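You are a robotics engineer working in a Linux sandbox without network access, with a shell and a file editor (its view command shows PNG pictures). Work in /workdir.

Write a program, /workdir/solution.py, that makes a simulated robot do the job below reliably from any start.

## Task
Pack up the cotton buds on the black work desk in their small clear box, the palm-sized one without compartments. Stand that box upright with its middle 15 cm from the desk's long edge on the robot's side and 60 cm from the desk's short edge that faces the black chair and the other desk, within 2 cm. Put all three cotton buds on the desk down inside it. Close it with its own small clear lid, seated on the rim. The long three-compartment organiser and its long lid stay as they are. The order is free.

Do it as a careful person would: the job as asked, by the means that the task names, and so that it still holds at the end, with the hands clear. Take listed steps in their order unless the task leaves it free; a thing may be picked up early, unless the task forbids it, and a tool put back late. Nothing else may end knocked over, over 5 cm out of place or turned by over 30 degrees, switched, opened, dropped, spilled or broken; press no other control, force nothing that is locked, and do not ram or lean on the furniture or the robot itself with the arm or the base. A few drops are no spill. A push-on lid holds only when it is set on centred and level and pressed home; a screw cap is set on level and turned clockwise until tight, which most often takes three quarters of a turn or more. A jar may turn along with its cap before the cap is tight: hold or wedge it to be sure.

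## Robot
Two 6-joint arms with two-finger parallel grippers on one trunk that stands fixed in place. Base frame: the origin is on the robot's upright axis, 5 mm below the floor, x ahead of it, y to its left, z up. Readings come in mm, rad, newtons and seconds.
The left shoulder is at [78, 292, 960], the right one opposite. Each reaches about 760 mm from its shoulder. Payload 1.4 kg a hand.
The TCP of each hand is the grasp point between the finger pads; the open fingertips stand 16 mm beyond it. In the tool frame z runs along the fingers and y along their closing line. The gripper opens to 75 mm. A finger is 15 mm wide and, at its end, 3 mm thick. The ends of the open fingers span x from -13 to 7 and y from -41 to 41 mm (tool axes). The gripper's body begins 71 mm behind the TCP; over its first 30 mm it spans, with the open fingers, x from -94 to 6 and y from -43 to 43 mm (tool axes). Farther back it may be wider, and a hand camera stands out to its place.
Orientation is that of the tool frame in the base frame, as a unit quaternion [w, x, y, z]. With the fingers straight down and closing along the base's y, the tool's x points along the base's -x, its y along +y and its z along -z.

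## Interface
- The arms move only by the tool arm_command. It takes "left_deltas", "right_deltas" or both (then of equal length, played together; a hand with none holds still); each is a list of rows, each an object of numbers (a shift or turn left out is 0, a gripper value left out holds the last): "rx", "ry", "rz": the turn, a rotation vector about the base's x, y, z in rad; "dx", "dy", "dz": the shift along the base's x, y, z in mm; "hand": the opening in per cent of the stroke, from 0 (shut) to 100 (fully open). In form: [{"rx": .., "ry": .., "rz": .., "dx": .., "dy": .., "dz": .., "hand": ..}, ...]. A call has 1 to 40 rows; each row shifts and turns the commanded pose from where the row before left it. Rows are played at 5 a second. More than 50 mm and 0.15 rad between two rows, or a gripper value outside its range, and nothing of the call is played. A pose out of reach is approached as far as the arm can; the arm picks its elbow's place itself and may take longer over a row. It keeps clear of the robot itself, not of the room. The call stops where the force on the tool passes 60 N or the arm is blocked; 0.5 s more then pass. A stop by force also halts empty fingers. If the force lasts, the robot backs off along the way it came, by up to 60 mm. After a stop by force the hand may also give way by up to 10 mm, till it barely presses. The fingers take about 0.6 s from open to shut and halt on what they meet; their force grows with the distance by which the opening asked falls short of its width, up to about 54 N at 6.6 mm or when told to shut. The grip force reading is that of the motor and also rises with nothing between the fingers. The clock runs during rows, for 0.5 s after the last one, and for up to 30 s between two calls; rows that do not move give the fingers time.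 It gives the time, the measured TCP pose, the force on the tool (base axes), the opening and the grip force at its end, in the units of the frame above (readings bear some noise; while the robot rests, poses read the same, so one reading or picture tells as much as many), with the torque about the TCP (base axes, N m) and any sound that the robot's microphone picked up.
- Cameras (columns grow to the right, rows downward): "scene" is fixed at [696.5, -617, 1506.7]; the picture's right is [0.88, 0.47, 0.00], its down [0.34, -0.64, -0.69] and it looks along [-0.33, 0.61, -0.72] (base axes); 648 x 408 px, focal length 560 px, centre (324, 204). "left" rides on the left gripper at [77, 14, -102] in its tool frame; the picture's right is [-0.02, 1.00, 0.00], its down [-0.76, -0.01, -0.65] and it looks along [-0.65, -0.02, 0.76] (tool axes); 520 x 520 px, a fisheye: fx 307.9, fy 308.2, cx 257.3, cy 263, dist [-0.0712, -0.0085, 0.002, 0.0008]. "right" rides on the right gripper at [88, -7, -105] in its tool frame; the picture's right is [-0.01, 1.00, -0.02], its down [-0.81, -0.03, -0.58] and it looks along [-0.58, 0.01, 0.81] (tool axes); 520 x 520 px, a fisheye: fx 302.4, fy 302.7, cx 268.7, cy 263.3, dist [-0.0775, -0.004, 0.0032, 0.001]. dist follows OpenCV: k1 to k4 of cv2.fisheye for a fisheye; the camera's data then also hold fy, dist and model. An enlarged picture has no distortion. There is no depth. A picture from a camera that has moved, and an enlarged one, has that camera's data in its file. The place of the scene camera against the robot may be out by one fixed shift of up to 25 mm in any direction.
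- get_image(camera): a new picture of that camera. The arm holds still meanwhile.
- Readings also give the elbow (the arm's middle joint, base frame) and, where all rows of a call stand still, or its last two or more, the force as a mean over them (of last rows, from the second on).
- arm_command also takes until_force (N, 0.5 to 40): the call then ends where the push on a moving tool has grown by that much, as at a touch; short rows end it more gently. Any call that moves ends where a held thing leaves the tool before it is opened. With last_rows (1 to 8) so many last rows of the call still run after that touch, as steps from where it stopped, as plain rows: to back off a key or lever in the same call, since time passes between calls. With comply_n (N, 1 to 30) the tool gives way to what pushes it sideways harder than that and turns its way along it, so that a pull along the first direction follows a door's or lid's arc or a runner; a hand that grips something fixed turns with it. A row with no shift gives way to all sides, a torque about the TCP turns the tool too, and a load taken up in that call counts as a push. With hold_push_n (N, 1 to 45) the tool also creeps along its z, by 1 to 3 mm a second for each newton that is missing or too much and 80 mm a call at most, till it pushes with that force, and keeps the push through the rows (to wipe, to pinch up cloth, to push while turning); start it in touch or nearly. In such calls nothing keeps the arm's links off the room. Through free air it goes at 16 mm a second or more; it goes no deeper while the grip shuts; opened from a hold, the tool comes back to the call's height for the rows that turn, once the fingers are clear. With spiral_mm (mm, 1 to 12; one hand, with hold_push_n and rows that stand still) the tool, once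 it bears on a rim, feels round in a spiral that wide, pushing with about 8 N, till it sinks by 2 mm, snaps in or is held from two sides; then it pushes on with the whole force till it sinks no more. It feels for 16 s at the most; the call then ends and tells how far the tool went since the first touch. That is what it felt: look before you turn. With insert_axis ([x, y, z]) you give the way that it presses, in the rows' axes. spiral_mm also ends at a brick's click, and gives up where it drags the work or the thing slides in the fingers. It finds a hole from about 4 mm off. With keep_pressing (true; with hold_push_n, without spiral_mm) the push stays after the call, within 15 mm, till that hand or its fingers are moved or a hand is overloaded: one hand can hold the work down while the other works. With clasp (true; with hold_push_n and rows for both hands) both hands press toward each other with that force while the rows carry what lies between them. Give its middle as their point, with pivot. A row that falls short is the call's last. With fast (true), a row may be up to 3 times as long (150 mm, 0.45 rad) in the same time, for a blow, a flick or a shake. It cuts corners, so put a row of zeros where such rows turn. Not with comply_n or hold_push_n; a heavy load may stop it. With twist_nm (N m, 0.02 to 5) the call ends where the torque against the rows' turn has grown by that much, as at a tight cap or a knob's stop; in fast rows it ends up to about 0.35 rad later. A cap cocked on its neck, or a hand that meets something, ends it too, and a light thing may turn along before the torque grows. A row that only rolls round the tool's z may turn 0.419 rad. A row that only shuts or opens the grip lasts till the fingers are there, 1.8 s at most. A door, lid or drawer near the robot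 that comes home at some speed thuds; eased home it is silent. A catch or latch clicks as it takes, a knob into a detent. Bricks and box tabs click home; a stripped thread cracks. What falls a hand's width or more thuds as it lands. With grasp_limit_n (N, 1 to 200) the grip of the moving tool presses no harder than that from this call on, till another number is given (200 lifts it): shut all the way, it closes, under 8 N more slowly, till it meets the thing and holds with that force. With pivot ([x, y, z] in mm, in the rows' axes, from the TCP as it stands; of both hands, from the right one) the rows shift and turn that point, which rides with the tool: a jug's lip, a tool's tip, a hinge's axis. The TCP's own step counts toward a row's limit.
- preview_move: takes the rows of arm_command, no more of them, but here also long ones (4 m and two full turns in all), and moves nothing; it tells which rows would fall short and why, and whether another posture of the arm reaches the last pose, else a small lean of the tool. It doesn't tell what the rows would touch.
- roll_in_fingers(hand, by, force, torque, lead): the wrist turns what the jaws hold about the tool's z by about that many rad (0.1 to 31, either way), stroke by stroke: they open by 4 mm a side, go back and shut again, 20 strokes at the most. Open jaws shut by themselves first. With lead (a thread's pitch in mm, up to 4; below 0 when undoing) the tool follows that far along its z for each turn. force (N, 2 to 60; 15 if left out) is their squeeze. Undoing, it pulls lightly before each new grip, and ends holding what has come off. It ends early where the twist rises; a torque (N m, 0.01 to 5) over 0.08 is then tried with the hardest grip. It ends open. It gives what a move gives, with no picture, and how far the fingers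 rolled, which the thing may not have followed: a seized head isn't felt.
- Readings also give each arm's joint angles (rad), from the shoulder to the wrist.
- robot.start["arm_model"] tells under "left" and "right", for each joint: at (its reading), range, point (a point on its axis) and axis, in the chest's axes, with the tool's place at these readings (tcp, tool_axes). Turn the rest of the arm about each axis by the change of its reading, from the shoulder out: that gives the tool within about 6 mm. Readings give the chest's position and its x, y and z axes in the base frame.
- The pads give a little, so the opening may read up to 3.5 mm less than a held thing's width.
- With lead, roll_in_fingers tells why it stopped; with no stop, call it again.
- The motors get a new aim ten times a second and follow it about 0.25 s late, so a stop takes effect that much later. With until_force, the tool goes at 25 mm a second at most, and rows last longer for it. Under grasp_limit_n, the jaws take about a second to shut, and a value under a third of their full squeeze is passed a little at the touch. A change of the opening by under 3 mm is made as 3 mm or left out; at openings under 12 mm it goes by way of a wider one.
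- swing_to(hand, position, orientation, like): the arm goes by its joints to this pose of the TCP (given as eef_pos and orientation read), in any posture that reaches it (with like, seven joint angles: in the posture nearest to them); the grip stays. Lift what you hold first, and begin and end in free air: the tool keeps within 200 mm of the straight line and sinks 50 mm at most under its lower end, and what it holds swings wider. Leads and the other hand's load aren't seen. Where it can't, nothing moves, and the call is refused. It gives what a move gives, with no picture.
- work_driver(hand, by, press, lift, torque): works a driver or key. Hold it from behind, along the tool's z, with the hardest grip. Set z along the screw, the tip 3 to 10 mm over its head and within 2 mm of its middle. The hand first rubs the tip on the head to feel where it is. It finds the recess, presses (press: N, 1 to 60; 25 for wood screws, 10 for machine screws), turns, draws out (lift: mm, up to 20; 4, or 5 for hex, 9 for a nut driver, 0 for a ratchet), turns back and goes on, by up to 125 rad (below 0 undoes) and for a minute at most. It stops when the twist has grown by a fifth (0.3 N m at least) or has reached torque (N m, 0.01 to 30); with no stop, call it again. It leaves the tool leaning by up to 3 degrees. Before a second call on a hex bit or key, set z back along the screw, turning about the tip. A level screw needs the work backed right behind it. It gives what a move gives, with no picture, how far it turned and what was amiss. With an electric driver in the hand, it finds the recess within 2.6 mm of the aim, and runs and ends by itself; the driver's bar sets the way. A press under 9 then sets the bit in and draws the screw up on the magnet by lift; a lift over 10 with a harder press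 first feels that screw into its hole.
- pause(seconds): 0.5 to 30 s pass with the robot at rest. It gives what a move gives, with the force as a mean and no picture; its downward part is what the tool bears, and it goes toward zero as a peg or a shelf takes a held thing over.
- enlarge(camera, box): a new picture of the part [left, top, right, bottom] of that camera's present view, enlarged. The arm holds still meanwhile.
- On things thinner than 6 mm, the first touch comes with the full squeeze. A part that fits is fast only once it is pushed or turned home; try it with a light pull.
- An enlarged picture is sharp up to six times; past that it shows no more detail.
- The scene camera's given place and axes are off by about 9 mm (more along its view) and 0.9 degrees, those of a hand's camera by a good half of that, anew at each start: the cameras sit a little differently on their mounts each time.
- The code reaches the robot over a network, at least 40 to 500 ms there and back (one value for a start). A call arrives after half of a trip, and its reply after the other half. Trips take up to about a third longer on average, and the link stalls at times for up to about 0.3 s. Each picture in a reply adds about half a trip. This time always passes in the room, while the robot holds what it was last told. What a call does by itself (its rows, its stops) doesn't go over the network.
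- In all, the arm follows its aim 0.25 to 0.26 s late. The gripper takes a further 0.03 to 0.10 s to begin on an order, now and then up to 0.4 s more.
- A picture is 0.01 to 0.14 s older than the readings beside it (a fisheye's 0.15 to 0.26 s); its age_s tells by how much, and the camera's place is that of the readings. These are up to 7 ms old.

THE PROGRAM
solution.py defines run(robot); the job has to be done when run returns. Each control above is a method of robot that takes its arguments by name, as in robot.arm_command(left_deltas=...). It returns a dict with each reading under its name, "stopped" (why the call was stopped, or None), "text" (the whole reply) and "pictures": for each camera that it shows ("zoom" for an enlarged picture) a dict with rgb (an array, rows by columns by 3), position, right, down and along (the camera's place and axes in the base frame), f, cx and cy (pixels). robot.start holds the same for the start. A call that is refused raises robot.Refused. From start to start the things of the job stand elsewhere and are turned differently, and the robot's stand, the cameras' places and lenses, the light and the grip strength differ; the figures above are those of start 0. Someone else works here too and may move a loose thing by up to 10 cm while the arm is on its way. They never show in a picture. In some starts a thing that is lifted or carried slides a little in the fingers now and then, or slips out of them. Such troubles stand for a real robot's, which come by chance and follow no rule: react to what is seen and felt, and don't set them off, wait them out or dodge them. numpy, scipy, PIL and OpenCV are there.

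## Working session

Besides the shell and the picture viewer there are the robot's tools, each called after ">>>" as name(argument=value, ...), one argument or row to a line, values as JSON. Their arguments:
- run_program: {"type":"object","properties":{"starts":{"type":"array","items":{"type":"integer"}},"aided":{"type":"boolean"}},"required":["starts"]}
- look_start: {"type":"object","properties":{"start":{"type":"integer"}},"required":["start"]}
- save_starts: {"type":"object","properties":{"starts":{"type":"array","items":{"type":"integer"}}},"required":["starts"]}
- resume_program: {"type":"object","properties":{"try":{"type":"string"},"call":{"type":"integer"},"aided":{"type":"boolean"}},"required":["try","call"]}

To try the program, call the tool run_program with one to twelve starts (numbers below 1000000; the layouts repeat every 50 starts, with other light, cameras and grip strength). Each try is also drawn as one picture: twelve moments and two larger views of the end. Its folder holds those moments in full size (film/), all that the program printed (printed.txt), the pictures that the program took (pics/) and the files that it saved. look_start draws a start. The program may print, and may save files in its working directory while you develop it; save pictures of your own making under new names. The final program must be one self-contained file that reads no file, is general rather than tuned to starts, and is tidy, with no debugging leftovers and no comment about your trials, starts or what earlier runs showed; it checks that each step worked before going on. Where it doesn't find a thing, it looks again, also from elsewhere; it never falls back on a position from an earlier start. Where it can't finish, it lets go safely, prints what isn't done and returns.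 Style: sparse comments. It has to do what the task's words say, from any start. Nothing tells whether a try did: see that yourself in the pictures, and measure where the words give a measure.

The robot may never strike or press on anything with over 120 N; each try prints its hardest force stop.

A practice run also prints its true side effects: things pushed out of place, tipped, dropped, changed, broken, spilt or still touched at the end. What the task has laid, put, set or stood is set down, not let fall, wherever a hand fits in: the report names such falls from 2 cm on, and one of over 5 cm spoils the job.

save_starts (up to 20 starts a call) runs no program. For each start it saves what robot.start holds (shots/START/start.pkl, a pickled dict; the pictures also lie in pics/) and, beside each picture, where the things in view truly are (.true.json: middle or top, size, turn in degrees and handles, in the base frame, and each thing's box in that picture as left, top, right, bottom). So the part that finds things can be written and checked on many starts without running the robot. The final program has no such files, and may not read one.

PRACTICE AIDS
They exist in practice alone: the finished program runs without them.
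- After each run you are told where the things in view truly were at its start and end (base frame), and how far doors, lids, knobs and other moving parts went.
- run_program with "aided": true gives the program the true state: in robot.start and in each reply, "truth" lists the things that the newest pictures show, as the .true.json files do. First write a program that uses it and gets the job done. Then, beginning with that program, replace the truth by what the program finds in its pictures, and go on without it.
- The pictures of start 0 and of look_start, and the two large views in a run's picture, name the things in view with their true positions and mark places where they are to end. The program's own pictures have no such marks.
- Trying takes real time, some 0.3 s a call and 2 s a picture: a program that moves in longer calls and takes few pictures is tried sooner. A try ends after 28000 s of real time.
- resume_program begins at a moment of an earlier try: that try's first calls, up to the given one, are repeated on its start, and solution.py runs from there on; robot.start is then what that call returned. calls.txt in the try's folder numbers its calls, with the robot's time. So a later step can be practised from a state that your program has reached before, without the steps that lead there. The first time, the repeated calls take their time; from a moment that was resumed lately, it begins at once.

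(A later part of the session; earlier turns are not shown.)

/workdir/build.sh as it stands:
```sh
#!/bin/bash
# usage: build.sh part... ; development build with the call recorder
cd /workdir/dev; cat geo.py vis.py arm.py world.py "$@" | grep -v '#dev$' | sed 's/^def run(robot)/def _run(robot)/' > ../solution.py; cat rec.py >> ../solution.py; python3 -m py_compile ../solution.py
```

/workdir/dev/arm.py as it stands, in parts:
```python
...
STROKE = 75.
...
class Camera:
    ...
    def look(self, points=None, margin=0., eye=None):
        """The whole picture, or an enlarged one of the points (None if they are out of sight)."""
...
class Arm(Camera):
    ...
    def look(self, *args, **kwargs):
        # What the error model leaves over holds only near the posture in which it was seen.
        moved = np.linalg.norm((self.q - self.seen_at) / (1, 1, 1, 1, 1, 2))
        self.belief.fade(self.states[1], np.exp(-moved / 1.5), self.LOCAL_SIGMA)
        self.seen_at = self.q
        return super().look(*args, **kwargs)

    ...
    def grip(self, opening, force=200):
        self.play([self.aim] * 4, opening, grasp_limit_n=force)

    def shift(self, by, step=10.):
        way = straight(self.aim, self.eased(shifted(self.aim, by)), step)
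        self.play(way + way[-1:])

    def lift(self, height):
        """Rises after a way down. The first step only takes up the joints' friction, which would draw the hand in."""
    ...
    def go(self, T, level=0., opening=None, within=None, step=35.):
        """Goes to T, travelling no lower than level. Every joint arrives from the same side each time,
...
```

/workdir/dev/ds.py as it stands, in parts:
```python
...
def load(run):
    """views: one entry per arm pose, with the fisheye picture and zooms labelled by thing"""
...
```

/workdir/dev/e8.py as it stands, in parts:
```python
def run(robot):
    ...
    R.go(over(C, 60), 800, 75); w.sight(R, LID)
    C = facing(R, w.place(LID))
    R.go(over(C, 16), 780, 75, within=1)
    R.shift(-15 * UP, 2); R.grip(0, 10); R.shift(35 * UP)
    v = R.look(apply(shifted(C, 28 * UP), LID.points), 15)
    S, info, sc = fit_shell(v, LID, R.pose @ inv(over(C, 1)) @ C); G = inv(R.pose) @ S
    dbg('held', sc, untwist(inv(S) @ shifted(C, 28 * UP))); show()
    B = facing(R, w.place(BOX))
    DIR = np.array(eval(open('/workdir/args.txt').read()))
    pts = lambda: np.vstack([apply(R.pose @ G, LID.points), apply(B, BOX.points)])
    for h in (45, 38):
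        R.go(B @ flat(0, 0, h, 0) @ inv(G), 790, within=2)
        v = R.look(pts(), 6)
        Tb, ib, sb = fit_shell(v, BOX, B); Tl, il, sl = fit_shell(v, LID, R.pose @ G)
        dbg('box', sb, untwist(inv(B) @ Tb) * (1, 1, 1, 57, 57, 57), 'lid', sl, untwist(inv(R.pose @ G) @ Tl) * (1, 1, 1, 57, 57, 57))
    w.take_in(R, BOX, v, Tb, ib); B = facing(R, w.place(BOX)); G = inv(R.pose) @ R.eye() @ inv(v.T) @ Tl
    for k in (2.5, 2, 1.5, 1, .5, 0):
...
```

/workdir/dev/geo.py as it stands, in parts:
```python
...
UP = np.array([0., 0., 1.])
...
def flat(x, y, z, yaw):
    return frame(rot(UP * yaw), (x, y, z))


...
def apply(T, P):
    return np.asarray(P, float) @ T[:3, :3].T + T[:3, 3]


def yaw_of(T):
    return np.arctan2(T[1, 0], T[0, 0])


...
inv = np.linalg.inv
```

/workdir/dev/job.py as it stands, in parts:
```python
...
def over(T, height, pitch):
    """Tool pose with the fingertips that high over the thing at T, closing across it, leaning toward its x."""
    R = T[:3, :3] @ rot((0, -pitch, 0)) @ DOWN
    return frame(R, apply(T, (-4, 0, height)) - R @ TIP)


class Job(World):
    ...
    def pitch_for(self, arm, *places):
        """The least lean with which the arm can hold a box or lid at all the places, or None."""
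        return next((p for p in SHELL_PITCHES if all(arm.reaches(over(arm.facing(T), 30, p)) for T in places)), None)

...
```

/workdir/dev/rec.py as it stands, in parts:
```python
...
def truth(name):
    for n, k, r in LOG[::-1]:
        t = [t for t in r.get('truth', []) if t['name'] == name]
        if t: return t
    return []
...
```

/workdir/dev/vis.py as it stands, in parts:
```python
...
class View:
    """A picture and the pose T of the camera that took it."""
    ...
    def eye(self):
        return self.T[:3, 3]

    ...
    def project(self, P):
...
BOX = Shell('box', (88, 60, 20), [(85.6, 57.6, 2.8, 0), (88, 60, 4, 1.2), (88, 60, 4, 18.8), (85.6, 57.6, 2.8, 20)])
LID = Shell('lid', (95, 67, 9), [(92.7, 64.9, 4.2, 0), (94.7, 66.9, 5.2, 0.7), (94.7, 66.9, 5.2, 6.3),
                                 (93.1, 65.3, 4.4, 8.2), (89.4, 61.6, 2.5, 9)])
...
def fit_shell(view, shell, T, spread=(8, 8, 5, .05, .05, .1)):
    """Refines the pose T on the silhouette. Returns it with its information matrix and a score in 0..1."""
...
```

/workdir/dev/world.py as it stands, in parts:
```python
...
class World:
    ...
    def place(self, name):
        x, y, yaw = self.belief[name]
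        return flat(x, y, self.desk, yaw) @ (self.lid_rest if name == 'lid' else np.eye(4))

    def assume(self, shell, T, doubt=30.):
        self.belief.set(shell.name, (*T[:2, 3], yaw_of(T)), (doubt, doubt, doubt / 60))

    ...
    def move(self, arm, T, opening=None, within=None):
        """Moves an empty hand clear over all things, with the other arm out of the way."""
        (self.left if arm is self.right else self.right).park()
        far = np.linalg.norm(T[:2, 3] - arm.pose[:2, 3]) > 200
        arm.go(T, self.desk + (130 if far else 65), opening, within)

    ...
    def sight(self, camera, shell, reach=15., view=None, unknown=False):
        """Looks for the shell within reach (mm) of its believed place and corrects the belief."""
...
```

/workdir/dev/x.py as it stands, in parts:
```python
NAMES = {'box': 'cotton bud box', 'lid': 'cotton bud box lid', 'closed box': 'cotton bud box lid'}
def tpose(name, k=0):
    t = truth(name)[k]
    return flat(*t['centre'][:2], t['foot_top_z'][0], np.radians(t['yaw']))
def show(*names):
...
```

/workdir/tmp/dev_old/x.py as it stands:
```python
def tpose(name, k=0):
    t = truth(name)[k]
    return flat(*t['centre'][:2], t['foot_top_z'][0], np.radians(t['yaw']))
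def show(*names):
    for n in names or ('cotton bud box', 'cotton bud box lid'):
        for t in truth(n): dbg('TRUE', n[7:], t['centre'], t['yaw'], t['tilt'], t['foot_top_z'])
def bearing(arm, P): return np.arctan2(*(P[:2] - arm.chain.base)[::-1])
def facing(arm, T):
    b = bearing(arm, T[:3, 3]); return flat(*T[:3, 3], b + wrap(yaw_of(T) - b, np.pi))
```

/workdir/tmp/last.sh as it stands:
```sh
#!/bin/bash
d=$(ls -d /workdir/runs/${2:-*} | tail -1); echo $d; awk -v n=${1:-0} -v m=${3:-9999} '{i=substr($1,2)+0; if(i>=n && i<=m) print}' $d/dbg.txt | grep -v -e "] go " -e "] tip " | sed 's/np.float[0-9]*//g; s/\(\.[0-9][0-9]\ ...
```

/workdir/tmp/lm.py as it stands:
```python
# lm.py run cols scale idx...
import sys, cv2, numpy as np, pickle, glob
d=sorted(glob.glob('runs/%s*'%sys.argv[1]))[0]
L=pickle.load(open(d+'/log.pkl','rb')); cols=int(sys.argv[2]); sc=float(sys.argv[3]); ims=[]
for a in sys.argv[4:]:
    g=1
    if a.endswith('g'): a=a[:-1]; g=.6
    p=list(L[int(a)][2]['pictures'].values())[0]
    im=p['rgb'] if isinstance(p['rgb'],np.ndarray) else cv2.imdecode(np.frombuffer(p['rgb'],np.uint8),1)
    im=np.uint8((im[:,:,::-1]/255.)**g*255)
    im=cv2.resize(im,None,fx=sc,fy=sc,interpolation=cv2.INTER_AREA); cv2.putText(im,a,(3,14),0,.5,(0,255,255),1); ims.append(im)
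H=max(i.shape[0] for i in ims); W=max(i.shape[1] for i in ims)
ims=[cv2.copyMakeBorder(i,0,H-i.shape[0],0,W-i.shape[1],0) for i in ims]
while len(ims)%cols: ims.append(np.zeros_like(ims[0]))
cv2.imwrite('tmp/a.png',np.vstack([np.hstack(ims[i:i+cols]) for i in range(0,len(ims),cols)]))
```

```bash
cd /workdir && for s in 0 1; do n=$(grep -n "TAKE lid" runs/020_start$s/dbg.txt | head -1 | sed 's/.*\[\([0-9]*\)\] TAKE.*/\1/'); tmp/last.sh $((n-8)) 020_start$s | grep -v misfit | head -90; done
```

```text
/workdir/runs/020_start0
[174] see right lid 0.82 [10.5 -2.47] [-0.27 0. 0.18]
[174] TRUE bud box [449.0, -4.0, 765.0] 3.0 0 [755.0, 775.0]
[174] TRUE bud box lid [527.0, -162.0, 760.0] -56.0 0 [755.0, 764.0]
[176] see right box 0.87 [0.49 0.04] [0.63 0.07 0.12]
[178] see right lid 0.78 [-0.52 -0.94] [-0.45 0.28 0.62]
[181] TAKE lid right 0.1 66.5 [ 1.18 0.79 19.02] [2.8 1.2 4. ]
[182] lift 28.0 [-1.65 0.05 25.7 ] [0.09 2.03 0. ]
[184] HELD 0.56 [ 1.14 0.71 -3.28 -0.61 -2.6 0.25]
[184] see right box 0.8 [1.64 0.68] [-0.06 -0.15 0.04]
[191] ON [-0.14 0.64 19.45 0.07 -0.04 -0. ] [5.8 4.3 6.3]
[191] TRUE bud box [449.0, -4.0, 765.0] 3.0 0 [755.0, 775.0]
[191] TRUE bud box lid [449.0, -3.0, 780.0] 3.0 1 [775.0, 785.0]
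[193] lift 35 [-9.64 -0.05 35.5 ] [ 0.29 1.93 -0.01]
[195] see right lid 0.71 [-0.51 0.8 ] [17.54 -4.48 -0.48]
[195] moved 0.37
[195] TRUE bud box [449.0, -4.0, 765.0] 3.0 0 [755.0, 775.0]
[195] TRUE bud box lid [449.0, -3.0, 777.0] 3.0 5 [770.0, 784.0]
[198] PRESS [ 1.21 1.14 43.63] [-0.8 0.9 21.7]
[199] lift 25 [-2.66 -0.38 21. ] [0.14 2.48 0.06]
[201] see right lid 0.74 [1.26 0.85] [17.62 -4.68 -0.61]
[201] moved 0.37
[201] TRUE bud box [450.0, -3.0, 765.0] 3.0 0 [755.0, 775.0]
[201] TRUE bud box lid [450.0, -2.0, 777.0] 3.0 5 [770.0, 784.0]
[203] see right lid 0.72 [0.18 0.14] [17.58 -4.51 -0.37]
[203] moved 0.37
[203] SEAT [(20.53)]
[203] TRUE bud box [450.0, -3.0, 765.0] 3.0 0 [755.0, 775.0]
[203] TRUE bud box lid [450.0, -2.0, 777.0] 3.0 5 [770.0, 784.0]
[205] see right lid 0.75 [-1.08 -0.6 ] [18.03 -5.38 -0.18]
[205] moved 0.37
[205] SEAT [(20.53), (21.33)]
[205] TRUE bud box [450.0, -3.0, 765.0] 3.0 0 [755.0, 775.0]
[205] TRUE bud box lid [450.0, -2.0, 777.0] 3.0 5 [770.0, 784.0]
[207] see right lid 0.8 [ 1.03 -0.17] [17.55 -4.38 -0.13]
[207] moved 0.37
[207] SEAT [(20.53), (21.33), (20.22)]
[207] TRUE bud box [450.0, -3.0, 765.0] 3.0 0 [755.0, 775.0]
[207] TRUE bud box lid [450.0, -2.0, 777.0] 3.0 5 [770.0, 784.0]
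[210] PRESS [ 3.16 1.77 43.18] [-8.3 -5.3 27. ]
[211] lift 25 [-1.39 -0.62 28.5 ] [0.32 2.13 0.03]
[213] see right lid 0.65 [4.93 3.51] [16.72 -2.26 -1.3 ]
[213] moved 0.37
[213] TRUE bud box [456.0, -1.0, 765.0] 3.0 0 [755.0, 775.0]
[213] TRUE bud box lid [456.0, 1.0, 777.0] 4.0 5 [770.0, 784.0]
[215] see right lid 0.66 [0.27 0.29] [16.49 -1.85 -1.19]
[215] moved 0.37
[215] SEAT [(18.57)]
[215] TRUE bud box [456.0, -1.0, 765.0] 3.0 0 [755.0, 775.0]
[215] TRUE bud box lid [456.0, 1.0, 777.0] 4.0 5 [770.0, 784.0]
[217] see right lid 0.71 [-1.18 -1.02] [16.8 -4.48 -1.17]
[217] moved 0.37
[217] SEAT [(18.57), (20.40)]
[217] TRUE bud box [456.0, -1.0, 765.0] 3.0 0 [755.0, 775.0]
[217] TRUE bud box lid [456.0, 1.0, 777.0] 4.0 5 [770.0, 784.0]
[219] see right lid 0.79 [0.97 0.19] [17.53 -4.37 -0.03]
[219] moved 0.37
[219] SEAT [(18.57), (20.40), (20.11)]
[219] TRUE bud box [456.0, -1.0, 765.0] 3.0 0 [755.0, 775.0]
[219] TRUE bud box lid [456.0, 1.0, 777.0] 4.0 5 [770.0, 784.0]
[221] see right lid 0.56 [-1.42 -0.6 ] [16.64 2.31 -0. ]
[221] moved 0.37
[226] TAKE lid right 0.2 66.9 [-0.17 0.19 15. ] [-0.5 1. 2.2]
[227] lift 11.36 [ 3.52 -0.13 21.6 ] [ 0.09 0.51 -0.02]
[229] HELD 0.45 [-3.1 -0.96 1.97 -5.98 -2.69 -1.7 ]
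[229] see right box 0.5 [28.26 0.42] [-11.4 -0.95 0.59]
[229] moved 5.98
[236] ON [ 1.08 0.95 22.97 0.3 -0.53 0.07] [4.2 3.2 8. ]
[236] TRUE bud box [485.0, -2.0, 768.0] 3.0 6 [755.0, 781.0]
[236] TRUE bud box lid [485.0, -2.0, 780.0] 4.0 1 [775.0, 786.0]
[238] lift 35 [-0.3 0.09 31.3 ] [0.12 1.59 0.02]
[240] see right lid 0.62 [2.27 1.14] [17.87 -1.45 -2.3 ]
[240] moved 3.8
[240] TRUE bud box [485.0, -1.0, 765.0] 3.0 0 [755.0, 775.0]
[240] TRUE bud box lid [485.0, 0.0, 777.0] 4.0 5 [770.0, 784.0]
[242] see right lid 0.47 [-26.89 -2.78] [18.22 0.77 -0.23]
[242] moved 3.8
[246] TAKE lid right 0.3 66.9 [-2.26 0.31 14.51] [-0.5 -1. 0.6]
[247] lift 9.78 [ 0.68 -0.25 16.3 ] [-0.02 1.16 0.02]
[249] HELD 0.3 [ 8.26 -0.9 0.3 -0.22 -2.47 -1.81]
[249] see right box 0.0 [0. 0.] [0. 0. 0.]
[249] SETBACK the box was moved
[253] lift 35 [ 0.58 -0.06 33.3 ] [-0.02 1.74 -0.03]
[255] see right lid 0.66 [-3.98 3.38] [17.87 -0.39 -1.86]
[255] moved 3.8
[255] TRUE bud box [486.0, -1.0, 765.0] 3.0 0 [755.0, 775.0]
[255] TRUE bud box lid [486.0, 0.0, 777.0] 4.0 5 [770.0, 784.0]
[257] see right lid 0.51 [ 3.87 -0.11] [17.6 -4.95 1.96]
[257] moved 3.8
[260] TAKE lid right 0.3 66.9 [-2.9 -0.11 11. ] [-2.6 -1.3 2.1]
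/workdir/runs/020_start1
[164] see left box 0.86 [0.24 0.01] [ 0.42 -0.02 0.2 ]
[167] see right lid 0.68 [-0.35 0.33] [-0.61 0.23 0.35]
[170] TAKE lid right 0.3 66.8 [-1.15 -1.68 18.82] [-1.5 0.3 3.3]
[171] lift 28.0 [ 1.9 0.08 34.4 ] [-0.06 0.93 -0.11]
[173] HELD 0.57 [ 1.59 -1.67 -6.26 -0.33 -2.91 0.01]
[173] see right box 0.5 [ 4.05 -8.93] [-1.05 -0.2 -1.49]
[180] ON [ 0.17 -0.64 19.59 -0.06 -0.13 0.16] [2.6 2.9 7.2]
[180] TRUE bud box [423.0, 37.0, 768.0] -1.0 0 [758.0, 778.0]
[180] TRUE bud box lid [425.0, 30.0, 783.0] -1.0 0 [778.0, 787.0]
[182] lift 35 [-0.97 -0.46 37.3 ] [ 0.06 2.04 -0.03]
[185] see left lid 0.73 [1.32 0.02] [23.46 -3.3 4.8 ]
[185] moved 1.6
[185] TRUE bud box [423.0, 37.0, 768.0] -1.0 0 [758.0, 778.0]
[185] TRUE bud box lid [425.0, 29.0, 782.0] 0.0 6 [772.0, 793.0]
[188] PRESS [ 1.89 -1.1 42. ] [-2.1 0. 25.6]
[189] lift 25 [-1.28 0.54 27.7 ] [-0.22 1.68 -0.01]
[191] see left lid 0.69 [ 2.18 -6.17] [17.26 5.94 1.53]
[191] moved 1.6
[191] TRUE bud box [424.0, 36.0, 768.0] -1.0 0 [758.0, 778.0]
[191] TRUE bud box lid [427.0, 28.0, 782.0] -1.0 6 [772.0, 793.0]
[193] see left lid 0.68 [-0.39 4.67] [23.95 -3.36 3.96]
[193] moved 1.6
[193] SEAT [(29.20)]
[193] TRUE bud box [424.0, 36.0, 768.0] -1.0 0 [758.0, 778.0]
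[193] TRUE bud box lid [427.0, 28.0, 782.0] -1.0 6 [772.0, 793.0]
[195] see left lid 0.73 [-0.15 -2.7 ] [19.9 5.06 3.47]
[195] moved 1.6
[195] SEAT [(29.20), (25.75)]
[195] TRUE bud box [424.0, 36.0, 768.0] -1.0 0 [758.0, 778.0]
[195] TRUE bud box lid [427.0, 28.0, 782.0] -1.0 6 [772.0, 793.0]
[197] see left lid 0.57 [-1.52 2.99] [22.57 4.13 -4.52]
[197] moved 1.6
[197] SEAT [(29.20), (25.75), (28.75)]
[197] TRUE bud box [424.0, 36.0, 768.0] -1.0 0 [758.0, 778.0]
[197] TRUE bud box lid [427.0, 28.0, 782.0] -1.0 6 [772.0, 793.0]
[199] see left lid 0.68 [-4.13 -2.34] [25.28 4.6 2.82]
[199] moved 1.6
[203] TAKE lid left 0.1 66.8 [-0.5 0.98 12.24] [-0.6 1.2 1.4]
[204] lift 2.72 [ 3.98 0.39 13.7 ] [-0.07 0.09 -0. ]
[206] HELD 0.6 [ 5.91 0.99 -6.33 4.55 3.5 -1.05]
[206] see left box 0.46 [-0.86 11.47] [ 0.9 -1.05 2.03]
[213] ON [ 2.53 -1.8 18.38 -0.55 -0.47 0.14] [ 0.4 -0.5 5.1]
[213] TRUE bud box [421.0, 40.0, 768.0] -1.0 0 [758.0, 778.0]
[213] TRUE bud box lid [426.0, 42.0, 783.0] -1.0 0 [778.0, 787.0]
[215] lift 35 [-0.1 0.3 35.7] [-0.18 1.85 -0.04]
[217] see left lid 0.76 [3.7 0.88] [19.32 -3.95 0.13]
[217] moved 1.88
[217] TRUE bud box [421.0, 40.0, 768.0] -1.0 0 [758.0, 778.0]
[217] TRUE bud box lid [426.0, 42.0, 782.0] -1.0 6 [772.0, 793.0]
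[220] PRESS [ 1.35 -2.68 41.46] [-2.9 2.7 25.3]
[221] lift 25 [-2.05 1.11 27.5 ] [-0.05 2.23 0.11]
[223] see left lid 0.77 [ 1.58 -1.3 ] [19.63 -3.88 0.19]
[223] moved 1.88
[223] TRUE bud box [422.0, 39.0, 768.0] -1.0 0 [758.0, 778.0]
[223] TRUE bud box lid [428.0, 41.0, 782.0] -1.0 6 [772.0, 793.0]
[225] see left lid 0.68 [-0.24 0.4 ] [20.85 -0.91 2.84]
[225] moved 1.88
[225] SEAT [(23.74)]
[225] TRUE bud box [422.0, 39.0, 768.0] -1.0 0 [758.0, 778.0]
[225] TRUE bud box lid [428.0, 41.0, 782.0] -1.0 6 [772.0, 793.0]
[227] see left lid 0.75 [1.16 0.6 ] [20.17 -6.79 2.54]
[227] moved 1.88
[227] SEAT [(23.74), (26.27)]
[227] TRUE bud box [422.0, 39.0, 768.0] -1.0 0 [758.0, 778.0]
[227] TRUE bud box lid [428.0, 41.0, 782.0] -1.0 6 [772.0, 793.0]
[229] see left lid 0.83 [ 0.76 -1.43] [19.79 -3.29 1.88]
[229] moved 1.88
[229] SEAT [(23.74), (26.27), (23.29)]
[229] TRUE bud box [422.0, 39.0, 768.0] -1.0 0 [758.0, 778.0]
[229] TRUE bud box lid [428.0, 41.0, 782.0] -1.0 6 [772.0, 793.0]
[231] PRESS [ 1.68 -1.68 36.24] [-5.4 4.7 32.8]
[232] lift 25 [ 1.17 0.3 28.9 ] [-0.05 0.82 -0.12]
[234] see left lid 0.76 [ 0.28 -0.95] [20.03 -3.41 0.4 ]
[234] moved 1.88
[234] TRUE bud box [424.0, 37.0, 768.0] -1.0 0 [758.0, 778.0]
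[234] TRUE bud box lid [430.0, 39.0, 782.0] -1.0 6 [772.0, 793.0]
[236] see left lid 0.66 [0.32 0.43] [21.37 -0.53 2.72]
[236] moved 1.88
[236] SEAT [(23.94)]
[236] TRUE bud box [424.0, 37.0, 768.0] -1.0 0 [758.0, 778.0]
[236] TRUE bud box lid [430.0, 39.0, 782.0] -1.0 6 [772.0, 793.0]
[238] see left lid 0.75 [0.66 0.48] [20.55 -7.08 2.47]
[238] moved 1.88
[238] SEAT [(23.94), (26.76)]
[238] TRUE bud box [424.0, 37.0, 768.0] -1.0 0 [758.0, 778.0]
[238] TRUE bud box lid [430.0, 39.0, 782.0] -1.0 6 [772.0, 793.0]
[240] see left lid 0.83 [ 0.99 -1.42] [19.9 -3.35 2.14]
[240] moved 1.88
[240] SEAT [(23.94), (26.76), (23.64)]
```

```bash
cd /workdir && python3 tmp/lm.py 020_start1 2 0.9 173g 206g 167g 185g && cp tmp/a.png tmp/b.png && python3 tmp/lm.py 020_start0 2 0.9 184g 229g 176g 195g
```

```text
(no output)
```

View /workdir/tmp/b.png

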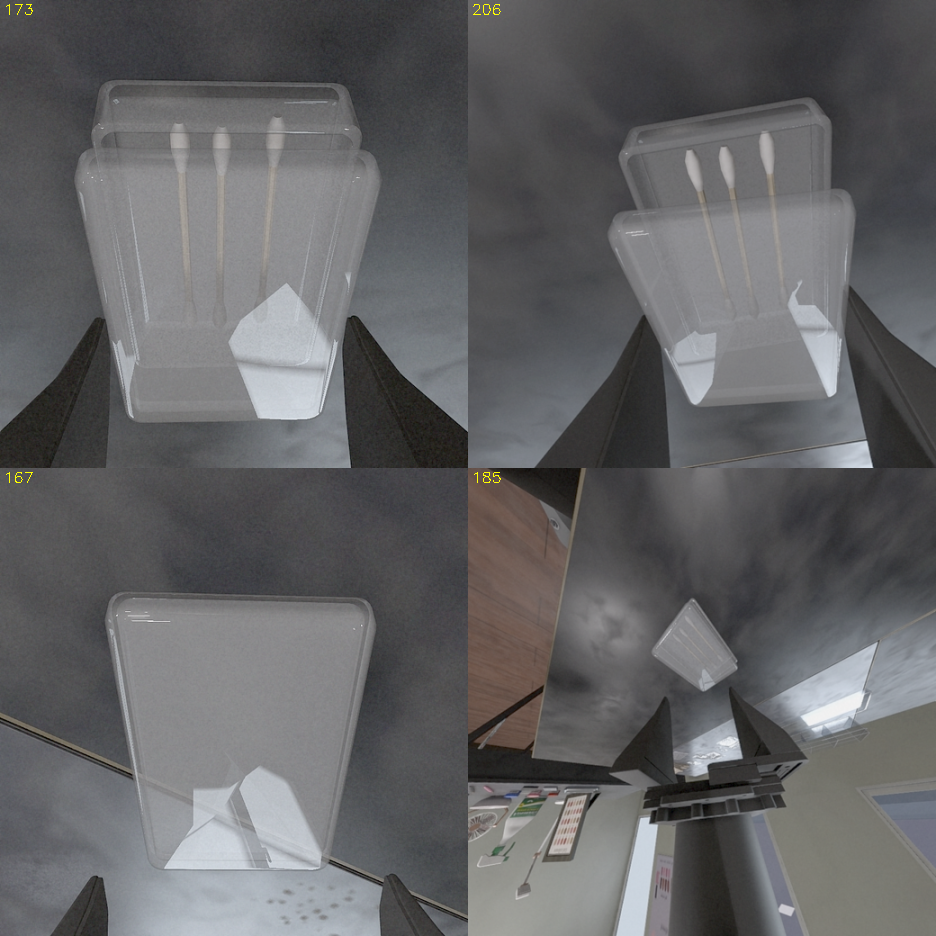

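View /workdir/tmp/a.png

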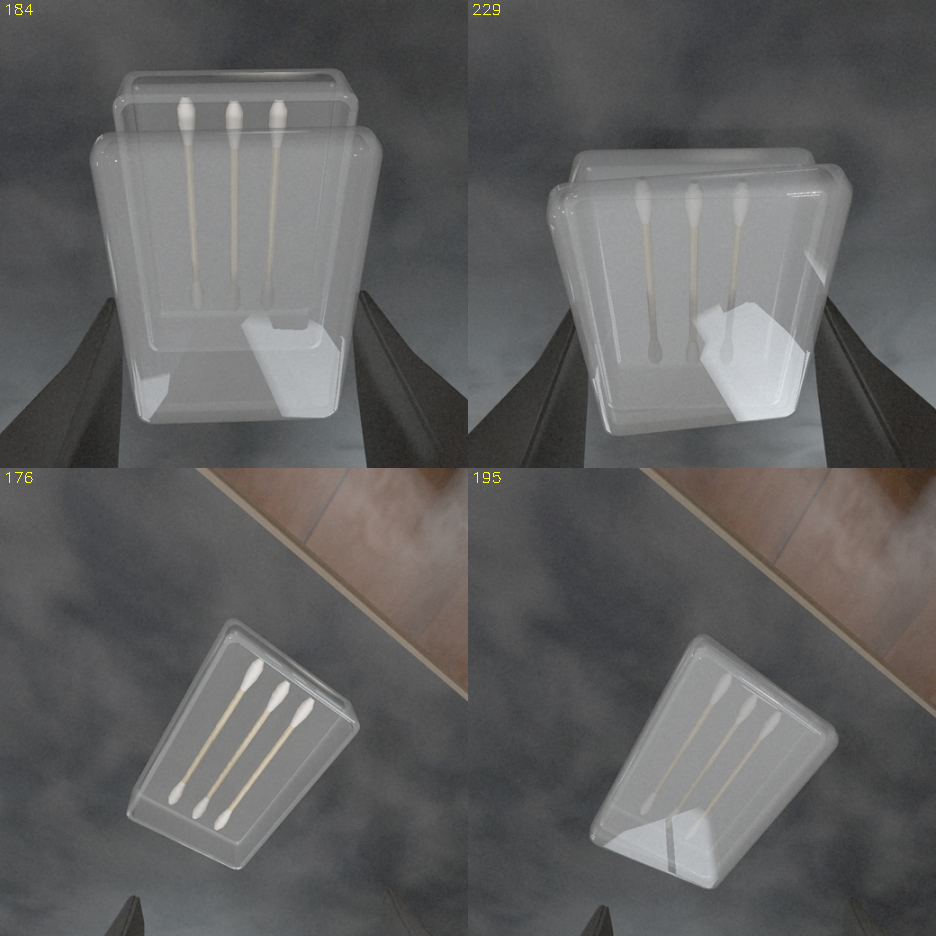

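```bash
cd /workdir && cat > dev/e14.py <<'EOF'
class Done(BaseException): pass
def rel(job, tag):
    job.robot.enlarge(camera='scene', box=job.zoom)
    B, Ld = truth('cotton bud box')[0], truth('cotton bud box lid')[0]
    print(tag, 'box', B['centre'][:2], B['yaw'], 'lid', np.subtract(Ld['centre'], B['centre']), Ld['yaw'] - B['yaw'], 'tilt', Ld['tilt'], np.subtract(Ld['foot_top_z'], B['foot_top_z'][0]))
def set_lid_on(self, arm, grasp):
    ox, oy, oyaw = eval(open('/workdir/args.txt').read())
    arm.lift(self.desk + 28 - (arm.pose @ grasp)[2, 3])
    hover = arm.facing(self.place('box')) @ flat(10, 0, 36, 0) @ inv(grasp)
    arm.go(hover, hover[2, 3] + 8)
    self.assume(BOX, self.place('box'), 5)
    view = arm.look(np.vstack([apply(arm.pose @ grasp, LID.points), apply(self.place('box'), BOX.points)]), 10)
    S, _, score = fit_shell(view, LID, fit_shell(view, LID, arm.pose @ grasp)[0])
    grasp = arm.eye_mount @ inv(view.T) @ S
    self.sight(arm, BOX, view=view)
    box = arm.facing(self.place('box'))
    uv = View(self.scene.lens, self.scene.eye()).project(box[:3, 3]); self.zoom = np.r_[uv - 45, uv + 45].astype(int).tolist()
    arm.go(box @ flat(ox, oy, 24, np.radians(oyaw)) @ inv(grasp), within=1)
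    arm.shift(-4 * UP, 2)
    rel(self, 'held')
    arm.grip(STROKE)
    rel(self, 'free')
    arm.shift(-6 * UP, 2)
    r0 = arm.pose
    arm.shift(-np.sign(oy) * 20 * box[:3, 1] - 4 * UP, 2)
    print((inv(box) @ arm.pose)[:3, 3] - (inv(box) @ r0)[:3, 3])
    rel(self, 'y nudge')
    arm.shift(np.sign(oy) * 6 * box[:3, 1], 2)
    arm.lift(25)
    rel(self, 'lifted')
    Ld = arm.facing(tpose('cotton bud box lid')); T = flat(*Ld[:2, 3], self.desk, yaw_of(Ld))
    self.move(arm, over(T @ flat(-60, 0, 0, 0), 10, 0.45), 30, within=2)
    r0 = arm.pose
    for k in range(3):
        arm.shift(10 * T[:3, 0] - 1 * UP, 2)
        print((inv(T) @ arm.pose)[:3, 3] - (inv(T) @ r0)[:3, 3])
        rel(self, 'x nudge')
    arm.shift(-15 * T[:3, 0], 5)
    arm.lift(25)
    rel(self, 'lifted')
    Ld = arm.facing(tpose('cotton bud box lid')); T = flat(*Ld[:2, 3], self.desk, yaw_of(Ld))
    self.move(arm, over(T, 38, self.pitch_for(arm, T) or 0.5), 30, within=2)
    for k in range(4):
        arm.shift(-18 * UP, 4)
        rel(self, 'press %.0f' % arm.force[2])
    arm.lift(25)
    rel(self, 'end')
    raise Done
Job.set_lid_on = set_lid_on
_run0 = _run
def _run(robot):
    np.set_printoptions(precision=1, suppress=True)
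    try: _run0(robot)
    except Done: pass
EOF
echo "(-4,4,0)" > args.txt; echo "020_start0 184" > resume.txt; ./build.sh x.py job.py e14.py; sed -n 183,187p runs/020_start0/calls.txt | cut -c1-100
```

```text
183 445.0 s arm_command
184 445.2 s enlarge
185 448.8 s arm_command
186 451.7 s arm_command
187 454.6 s arm_command
```

>>> resume_program(
  try="020_start0",
  call=184,
  aided=true,
)

```text
start 0: the program crashed; ended at 480 s after 2 calls; force stops 0; side effects: bud box lid is still touched; picture: runs/021_start0/film.png
truly, at the start (base frame, mm): cotton bud box middle [475.0, -127.0, 765.0], turned 4.0 degrees; work desk top [731.0, 139.0, 755.0], turned -87.0 degrees; cotton bud middle [407.0, 264.0, 757.0], turned -177.0 degrees; cotton bud middle [415.0, -27.0, 757.0], turned -77.0 degrees; cotton bud middle [514.0, 349.0, 757.0], turned 104.0 degrees; cotton bud box lid middle [588.0, -124.0, 760.0], turned -56.0 degrees
truly, at the end (base frame, mm): cotton bud box middle [449.0, -4.0, 765.0], turned 3.0 degrees; work desk top [731.0, 139.0, 755.0], turned -87.0 degrees; cotton bud middle [448.0, -17.0, 761.0], turned -177.0 degrees; cotton bud middle [448.0, 8.0, 761.0], turned -177.0 degrees; cotton bud middle [449.0, -4.0, 761.0], turned -177.0 degrees; cotton bud box lid middle [445.0, 0.0, 780.0], turned 3.0 degrees; pink bead pouch middle [815.0, 67.0, 758.0]; silver stud pouch middle [824.0, -8.0, 758.0]; nail sticker sheet middle [758.0, -224.0, 756.0], its own corners [[738.0, -272.0, 755.0], [798.0, -257.0, 755.0], [778.0, -177.0, 755.0], [718.0, -192.0, 755.0]], 100% lying open; empty film wrapper middle [848.0, -65.0, 758.0], its own corners [[809.0, -54.0, 760.0], [811.0, -76.0, 755.0], [885.0, -78.0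, 760.0], [886.0, -55.0, 756.0]], 87% lying open; practice tile middle [598.0, 455.0, 760.0], turned 40.0 degrees; black bead pouch middle [844.0, -157.0, 762.0]
truly, parts that move: sixty second key slides from 0 (shut) to 2 (open) mm: -0 at the start, -0 to -0 on the way, -0 at the end; thirty second key slides from 0 (shut) to 2 (open) mm: -0 at the start, -0 to -0 on the way, -0 at the end
Traceback (most recent call last):
  File "solution.py", line 1474, in run
    try: _run(Rec(robot, old))
         ~~~~^^^^^^^^^^^^^^^^^
  File "solution.py", line 1431, in _run
    try: _run0(robot)
         ~~~~~^^^^^^^
  File "solution.py", line 1371, in _run
    job.persist(job.close_box, 12)
    ~~~~~~~~~~~^^^^^^^^^^^^^^^^^^^
  File "solution.py", line 1068, in persist
    if step():
       ~~~~^^
  File "solution.py", line 1349, in close_box
    self.set_lid_on(arm, grasp)
    ~~~~~~~~~~~~~~~^^^^^^^^^^^^
  File "solution.py", line 1398, in set_lid_on
    rel(self, 'held')
    ~~~^^^^^^^^^^^^^^
  File "solution.py", line 1381, in rel
    job.robot.enlarge(camera='scene', box=job.zoom)
    ^^^^^^^^^
AttributeError: 'Job' object has no attribute 'robot'
```

```bash
cd /workdir && sed -i 's/job.robot.enlarge/job.scene.robot.enlarge/' dev/e14.py; ./build.sh x.py job.py e14.py
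```

```text
(no output)
```

>>> resume_program(
  try="020_start0",
  call=184,
  aided=true,
)

```text
start 0: the program ran to its end; ended at 522 s after 32 calls; force stops 0; side effects: none; picture: runs/022_start0/film.png
truly, at the start (base frame, mm): cotton bud box middle [475.0, -127.0, 765.0], turned 4.0 degrees; work desk top [731.0, 139.0, 755.0], turned -87.0 degrees; cotton bud middle [407.0, 264.0, 757.0], turned -177.0 degrees; cotton bud middle [415.0, -27.0, 757.0], turned -77.0 degrees; cotton bud middle [514.0, 349.0, 757.0], turned 104.0 degrees; cotton bud box lid middle [588.0, -124.0, 760.0], turned -56.0 degrees
truly, at the end (base frame, mm): cotton bud box middle [476.0, -11.0, 765.0], turned 3.0 degrees; work desk top [731.0, 139.0, 755.0], turned -87.0 degrees; cotton bud middle [475.0, -24.0, 761.0], turned -177.0 degrees; cotton bud middle [474.0, 1.0, 761.0], turned -177.0 degrees; cotton bud middle [475.0, -11.0, 761.0], turned -177.0 degrees; cotton bud box lid middle [476.0, -11.0, 775.0], turned 4.0 degrees; pink bead pouch middle [815.0, 67.0, 758.0]; silver stud pouch middle [824.0, -8.0, 758.0]; nail sticker sheet middle [758.0, -224.0, 756.0], its own corners [[738.0, -272.0, 755.0], [798.0, -257.0, 755.0], [778.0, -177.0, 755.0], [718.0, -192.0, 755.0]], 100% lying open; empty film wrapper middle [848.0, -65.0, 758.0], its own corners [[809.0, -54.0, 760.0], [811.0, -76.0, 755.0], [885.0, -78.0, 760.0], [886.0, -55.0, 756.0]], 87% lying open; black bead pouch middle [844.0, -157.0, 762.0]; practice tile middle [598.0, 455.0, 760.0], turned 40.0 degrees; pearl bead pouch middle [884.0, -128.0, 758.0]
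held box [449.0, -4.0] 3.0 lid [-4.  4. 15.] 0.0 tilt 1 [20. 31.]
free box [449.0, -4.0] 3.0 lid [-5.  5. 14.] 0.0 tilt 6 [14. 35.]
[ -4.83 -20.78 -17.97]
y nudge box [450.0, -16.0] 3.0 lid [-6. -1. 12.] 0.0 tilt 3 [15. 29.]
lifted box [450.0, -16.0] 3.0 lid [-4.  0. 12.] 0.0 tilt 3 [15. 29.]
[ 8.46 -2.47 -3.14]
x nudge box [452.0, -15.0] 3.0 lid [-1.  0. 12.] 0.0 tilt 3 [15. 29.]
[19.08 -0.85 -4.62]
x nudge box [462.0, -14.0] 3.0 lid [ 0.  1. 12.] 0.0 tilt 3 [15. 29.]
[29.11 -1.31 -5.69]
x nudge box [473.0, -13.0] 3.0 lid [-1.  0. 12.] 0.0 tilt 3 [15. 29.]
lifted box [473.0, -13.0] 3.0 lid [-1.  0. 12.] 0.0 tilt 3 [15. 29.]
press 4 box [473.0, -13.0] 3.0 lid [ 0.  0. 12.] 0.0 tilt 3 [15. 28.]
press 10 box [473.0, -13.0] 3.0 lid [0. 0. 9.] 1.0 tilt 0 [15. 24.]
press 15 box [474.0, -12.0] 3.0 lid [0. 0. 9.] 1.0 tilt 0 [15. 24.]
press 18 box [475.0, -12.0] 3.0 lid [0. 0. 9.] 1.0 tilt 0 [15. 24.]
end box [476.0, -11.0] 3.0 lid [ 0.  0. 10.] 1.0 tilt 0 [15. 24.]
```

```bash
cd /workdir && cat > tmp/pz.py <<'EOF'
import sys,pickle,glob,numpy as np
np.set_printoptions(precision=1,suppress=True,linewidth=200)
d=sorted(glob.glob('runs/%s*'%sys.argv[1]))[0]; L=pickle.load(open(d+'/log.pkl','rb'))
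for i in range(int(sys.argv[2]),min(len(L),int(sys.argv[3])+1)):
    n,k,r=L[i]
    if n!='arm_command': continue
    a='left' if 'left_deltas' in k else 'right'; rows=k[a+'_deltas']
    print(i,a,len(rows),np.array([sum(x[c] for x in rows) for c in('dx','dy','dz')]),np.array(r[a+'_eef_pos']),np.array(r[a+'_contact_force']),r[a+'_grip_width'],[l for l in r['text'].split('\n') if 'sound' in l or 'click' in l or 'heard' in l])
EOF
python3 tmp/pz.py 022_start0 185 216; python3 tmp/lm.py 022_start0 3 0.5 187 189 192 195 198 216
```

```text
185 right 11 [-11.6   3.   -6.6] [448.6  -3.8 797.7] [2.6 1.8 0.8] 66.5 []
186 right 4 [ 0.  0. -4.] [448.5  -3.8 796.4] [1.5 2.2 1.5] 66.5 []
188 right 4 [0. 0. 0.] [448.5  -3.8 796.3] [-2.4 -1.6  0.9] 74.5 []
190 right 5 [ 0.  0. -6.] [449.7  -3.3 791.7] [-0.5  0.2  1.6] 74.5 []
191 right 12 [  1. -20.  -4.] [445.8 -24.  773.7] [ 7.7  5.5 -1.5] 74.5 []
193 right 4 [-0.3  6.   0. ] [447.7 -20.6 778.1] [-2.1 -1.8 -0.2] 74.5 []
194 right 6 [ 4.9  3.5 40. ] [454.2 -15.8 820. ] [-5.5 -3.9 -1.3] 74.5 []
196 right 19 [-72.2  -7.2 -46. ] [382.9 -20.1 780.1] [0.2 0.9 1.6] 30.0 []
197 right 7 [10.   0.5 -1. ] [391.4 -22.  776.9] [-4.  -2.6  0.9] 30.0 []
199 right 7 [10.   0.5 -1. ] [401.9 -19.7 775.4] [-3.8 -2.7  0. ] 30.0 []
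201 right 7 [10.   0.5 -1. ] [411.9 -19.5 774.3] [-3.8 -3.2  1.7] 30.0 []
203 right 5 [-15.   -0.8   0. ] [403.6 -21.2 770. ] [ 4.2  2.4 -0.8] 30.0 []
204 right 6 [ 4.6  3.8 40. ] [400.5 -22.7 802.4] [-2.9 -3.  -1.5] 30.0 []
206 right 17 [68.8  0.9 -9.4] [472.1 -15.1 808. ] [ 0.1 -0.4  2.1] 30.0 []
207 right 6 [  0.   0. -18.] [471.9 -14.7 797.2] [1.8 1.9 3.8] 30.0 []
209 right 6 [  0.   0. -18.] [472.7 -14.5 794.4] [3.4 3.3 9.9] 30.0 []
211 right 6 [  0.   0. -18.] [473.5 -14.  793.7] [ 0.   0.  14.9] 30.0 []
213 right 6 [  0.   0. -18.] [474.6 -13.3 792.9] [-3.3 -1.6 18.3] 30.0 []
215 right 11 [ 4.9  3.4 96.9] [473.9 -14.1 821.9] [-3.1 -2.4 -1.7] 30.0 []
```

View /workdir/tmp/a.png

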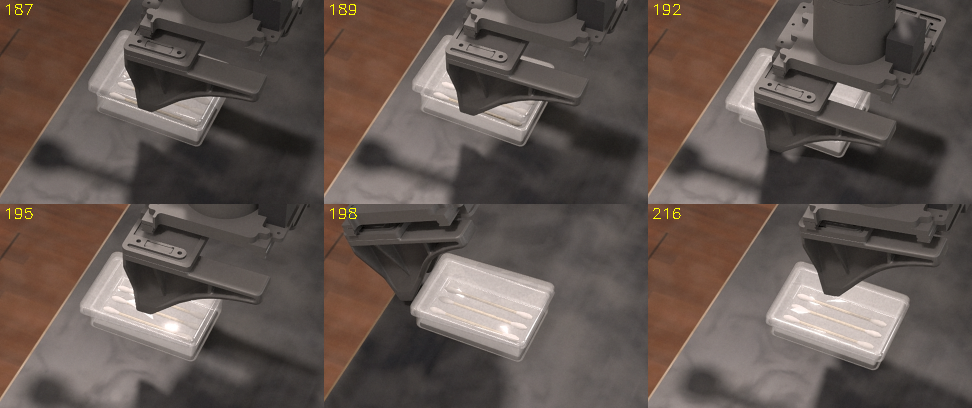

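```bash
cd /workdir && for s in 1 25; do grep -E "TRUE bud box lid|STOP|SETBACK|TAKE lid|PRESS|DRAG|HELD" runs/020_start$s/dbg.txt | sed 's/  */ /g; s/TRUE bud box lid//; s/\.0//g' | awk '{k=$0; sub(/^[^ ]* /,"",k); if(k!=p) print; p=k}' | cut -c1-110 | head -42; echo; done
```

```text
[91]  [582, -150, 763] 29 0 [758, 767]
[131] SETBACK a bud was moved
[161]  [582, -150, 763] 29 0 [758, 767]
[170] TAKE lid right 0.3 66.8 [-1.15 -1.68 18.82] [-1.5 0.3 3.3]
[173] HELD 0.57 [ 1.59 -1.67 -6.26 -0.33 -2.91 01]
[180]  [425, 30, 783] -1 0 [778, 787]
[185]  [425, 29, 782] 0 6 [772, 793]
[188] PRESS [ 1.89 -1.1 42. ] [-2.1 0. 25.6]
[191]  [427, 28, 782] -1 6 [772, 793]
[203] TAKE lid left 0.1 66.8 [-0.5 0.98 12.24] [-0.6 1.2 1.4]
[206] HELD 0.6 [ 5.91 0.99 -6.33 4.55 3.5 -15]
[213]  [426, 42, 783] -1 0 [778, 787]
[217]  [426, 42, 782] -1 6 [772, 793]
[220] PRESS [ 1.35 -2.68 41.46] [-2.9 2.7 25.3]
[223]  [428, 41, 782] -1 6 [772, 793]
[231] PRESS [ 1.68 -1.68 36.24] [-5.4 4.7 32.8]
[234]  [430, 39, 782] -1 6 [772, 793]
[245] TAKE lid left 0.1 66.8 [ 1.22 04 12.9 ] [-3.5 2.7 1.2]
[248] HELD 0.59 [-0.84 -0.63 -0.34 -5.56 3.7 -0.18]
[248] SETBACK the box was moved
[254]  [430, 39, 782] -1 6 [772, 793]
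[260] TAKE lid left 0.1 67 [-0.15 0.41 11.69] [ 1.3 -1.8 0.7]
[263] HELD 0.4 [-0.69 0.68 1.86 -45 -0.56 2.29]
[270]  [432, 38, 783] -4 0 [778, 788]
[274]  [432, 38, 783] -4 0 [778, 787]
[276] PRESS [ 23 -1.74 42.25] [-3.5 2.3 24.9]
[279]  [434, 37, 783] -4 0 [778, 787]
[290] TAKE lid left 0.1 66.8 [-0.25 03 11.24] [-3.6 1.8 0.8]
[293] HELD 0.61 [-1.28 -0.26 -0.17 -0.42 0.19 -0.35]
[293] SETBACK the box was moved
[299]  [435, 35, 782] -4 6 [772, 793]
[309] TAKE lid left 0.1 68.7 [ 2.35 -04 17.12] [ 0.4 -0.2 3.4]
[312] HELD 0.39 [ 0.49 3.24 2.96 -09 17 0.63]
[319]  [430, 57, 798] -1 90 [764, 833]
[323]  [429, 58, 792] -1 90 [758, 825]
[330] TAKE lid left 0.1 66.8 [-07 0.29 16.32] [-3.8 1.8 2.3]
[333] HELD 0.65 [ 0.25 04 -0.5 -0.22 0.59 -0.11]
[333] SETBACK the box was moved
[339]  [432, 98, 763] -2 180 [758, 767]
[346] TAKE lid left 0.1 66.8 [ 1.31 -0.67 15.76] [-3.8 1. 3.2]
[349] HELD 0.66 [ 0.41 -0.92 -0.91 -0.39 0.43 -05]
[349] SETBACK the box was moved

[65]  [704, 41, 750] 129 0 [746, 755]
[150] DRAG left 0.7 1.4 [6901 47.6 ] [502.12 173.53]
[163]  [632, 100, 750] 127 0 [746, 755]
[177] DRAG left 0.3 1.4 [619.91 109.72] [500.24 171.62]
[186]  [529, 159, 750] 127 0 [746, 755]
[196] TAKE lid left 0.1 66.7 [ 1.36 0.58 16.38] [-6.4 1.6 2.5]
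[199] HELD 0.57 [ 0.15 0.4 -1.54 0.28 0.47 -01]
[203]  [448, 14, 770] -178 0 [765, 775]
[207]  [449, 10, 770] -178 6 [759, 780]
[210] PRESS [ 5.48 -8.22 40.87] [-5. 4.7 20. ]
[213]  [456, 5, 769] -178 7 [759, 780]
[215] DRAG right 0.1 0 [451.15 -18.41] [ 450.58 -179.46]
[225]  [461, -156, 769] -178 7 [759, 780]
[257] SETBACK the hand did not get to its place
[259]  [457, -136, 779] -175 90 [746, 813]
[266] TAKE lid right 0.1 68.6 [ 1.49 -0.32 166] [2.4 0.4 3.8]
[269] HELD 0.57 [ 0.8 -3.34 2.49 0.51 -3.22 16]
[276]  [476, -137, 784] -176 90 [748, 820]
[280]  [479, -136, 779] -177 90 [746, 813]
[287] TAKE lid right 0.1 68.6 [ 0.29 -0.45 126] [-3.9 -0.2 1.7]
[290] HELD 0.52 [ 2.41 -39 -3.25 0.82 -2.77 1. ]
[290] SETBACK the box was moved
[296]  [481, -140, 779] -177 90 [746, 813]
[301] TAKE lid right 0.1 68.6 [-0.34 -0.3 11.57] [0.1 0.8 1. ]
[304] HELD 0.52 [ 2.67 -3.16 -2.42 0.81 -3.36 0.68]
[311]  [494, -107, 782] -177 90 [746, 818]
[315]  [497, -106, 779] -178 90 [746, 813]
[324] TAKE lid right 0.1 68.6 [ 0.77 -1.96 16.64] [-0.5 0.2 4.3]
[327] HELD 0.53 [ 0.79 -55 2.75 0.83 -3.42 0.93]
[334]  [517, -108, 785] -178 90 [749, 821]
[340]  [519, -107, 779] -179 90 [746, 813]
[348] TAKE lid right 0.1 68.6 [ 2.71 0.57 152] [-3.1 -2. 0.8]
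[351] HELD 0.49 [ 23 -2.91 -2.2 -0.43 -3.43 -0.29]
[357] SETBACK the hand did not get to its place
[363]  [521, -107, 779] -178 90 [746, 813]
[375] TAKE lid right 0.1 68.6 [ 2.99 -04 15.36] [-1.8 -0.7 0.7]
[378] HELD 0.52 [ 1.91 -2.96 -2.59 0.4 -3.15 0.29]
[385]  [544, -108, 783] 180 89 [748, 818]
```

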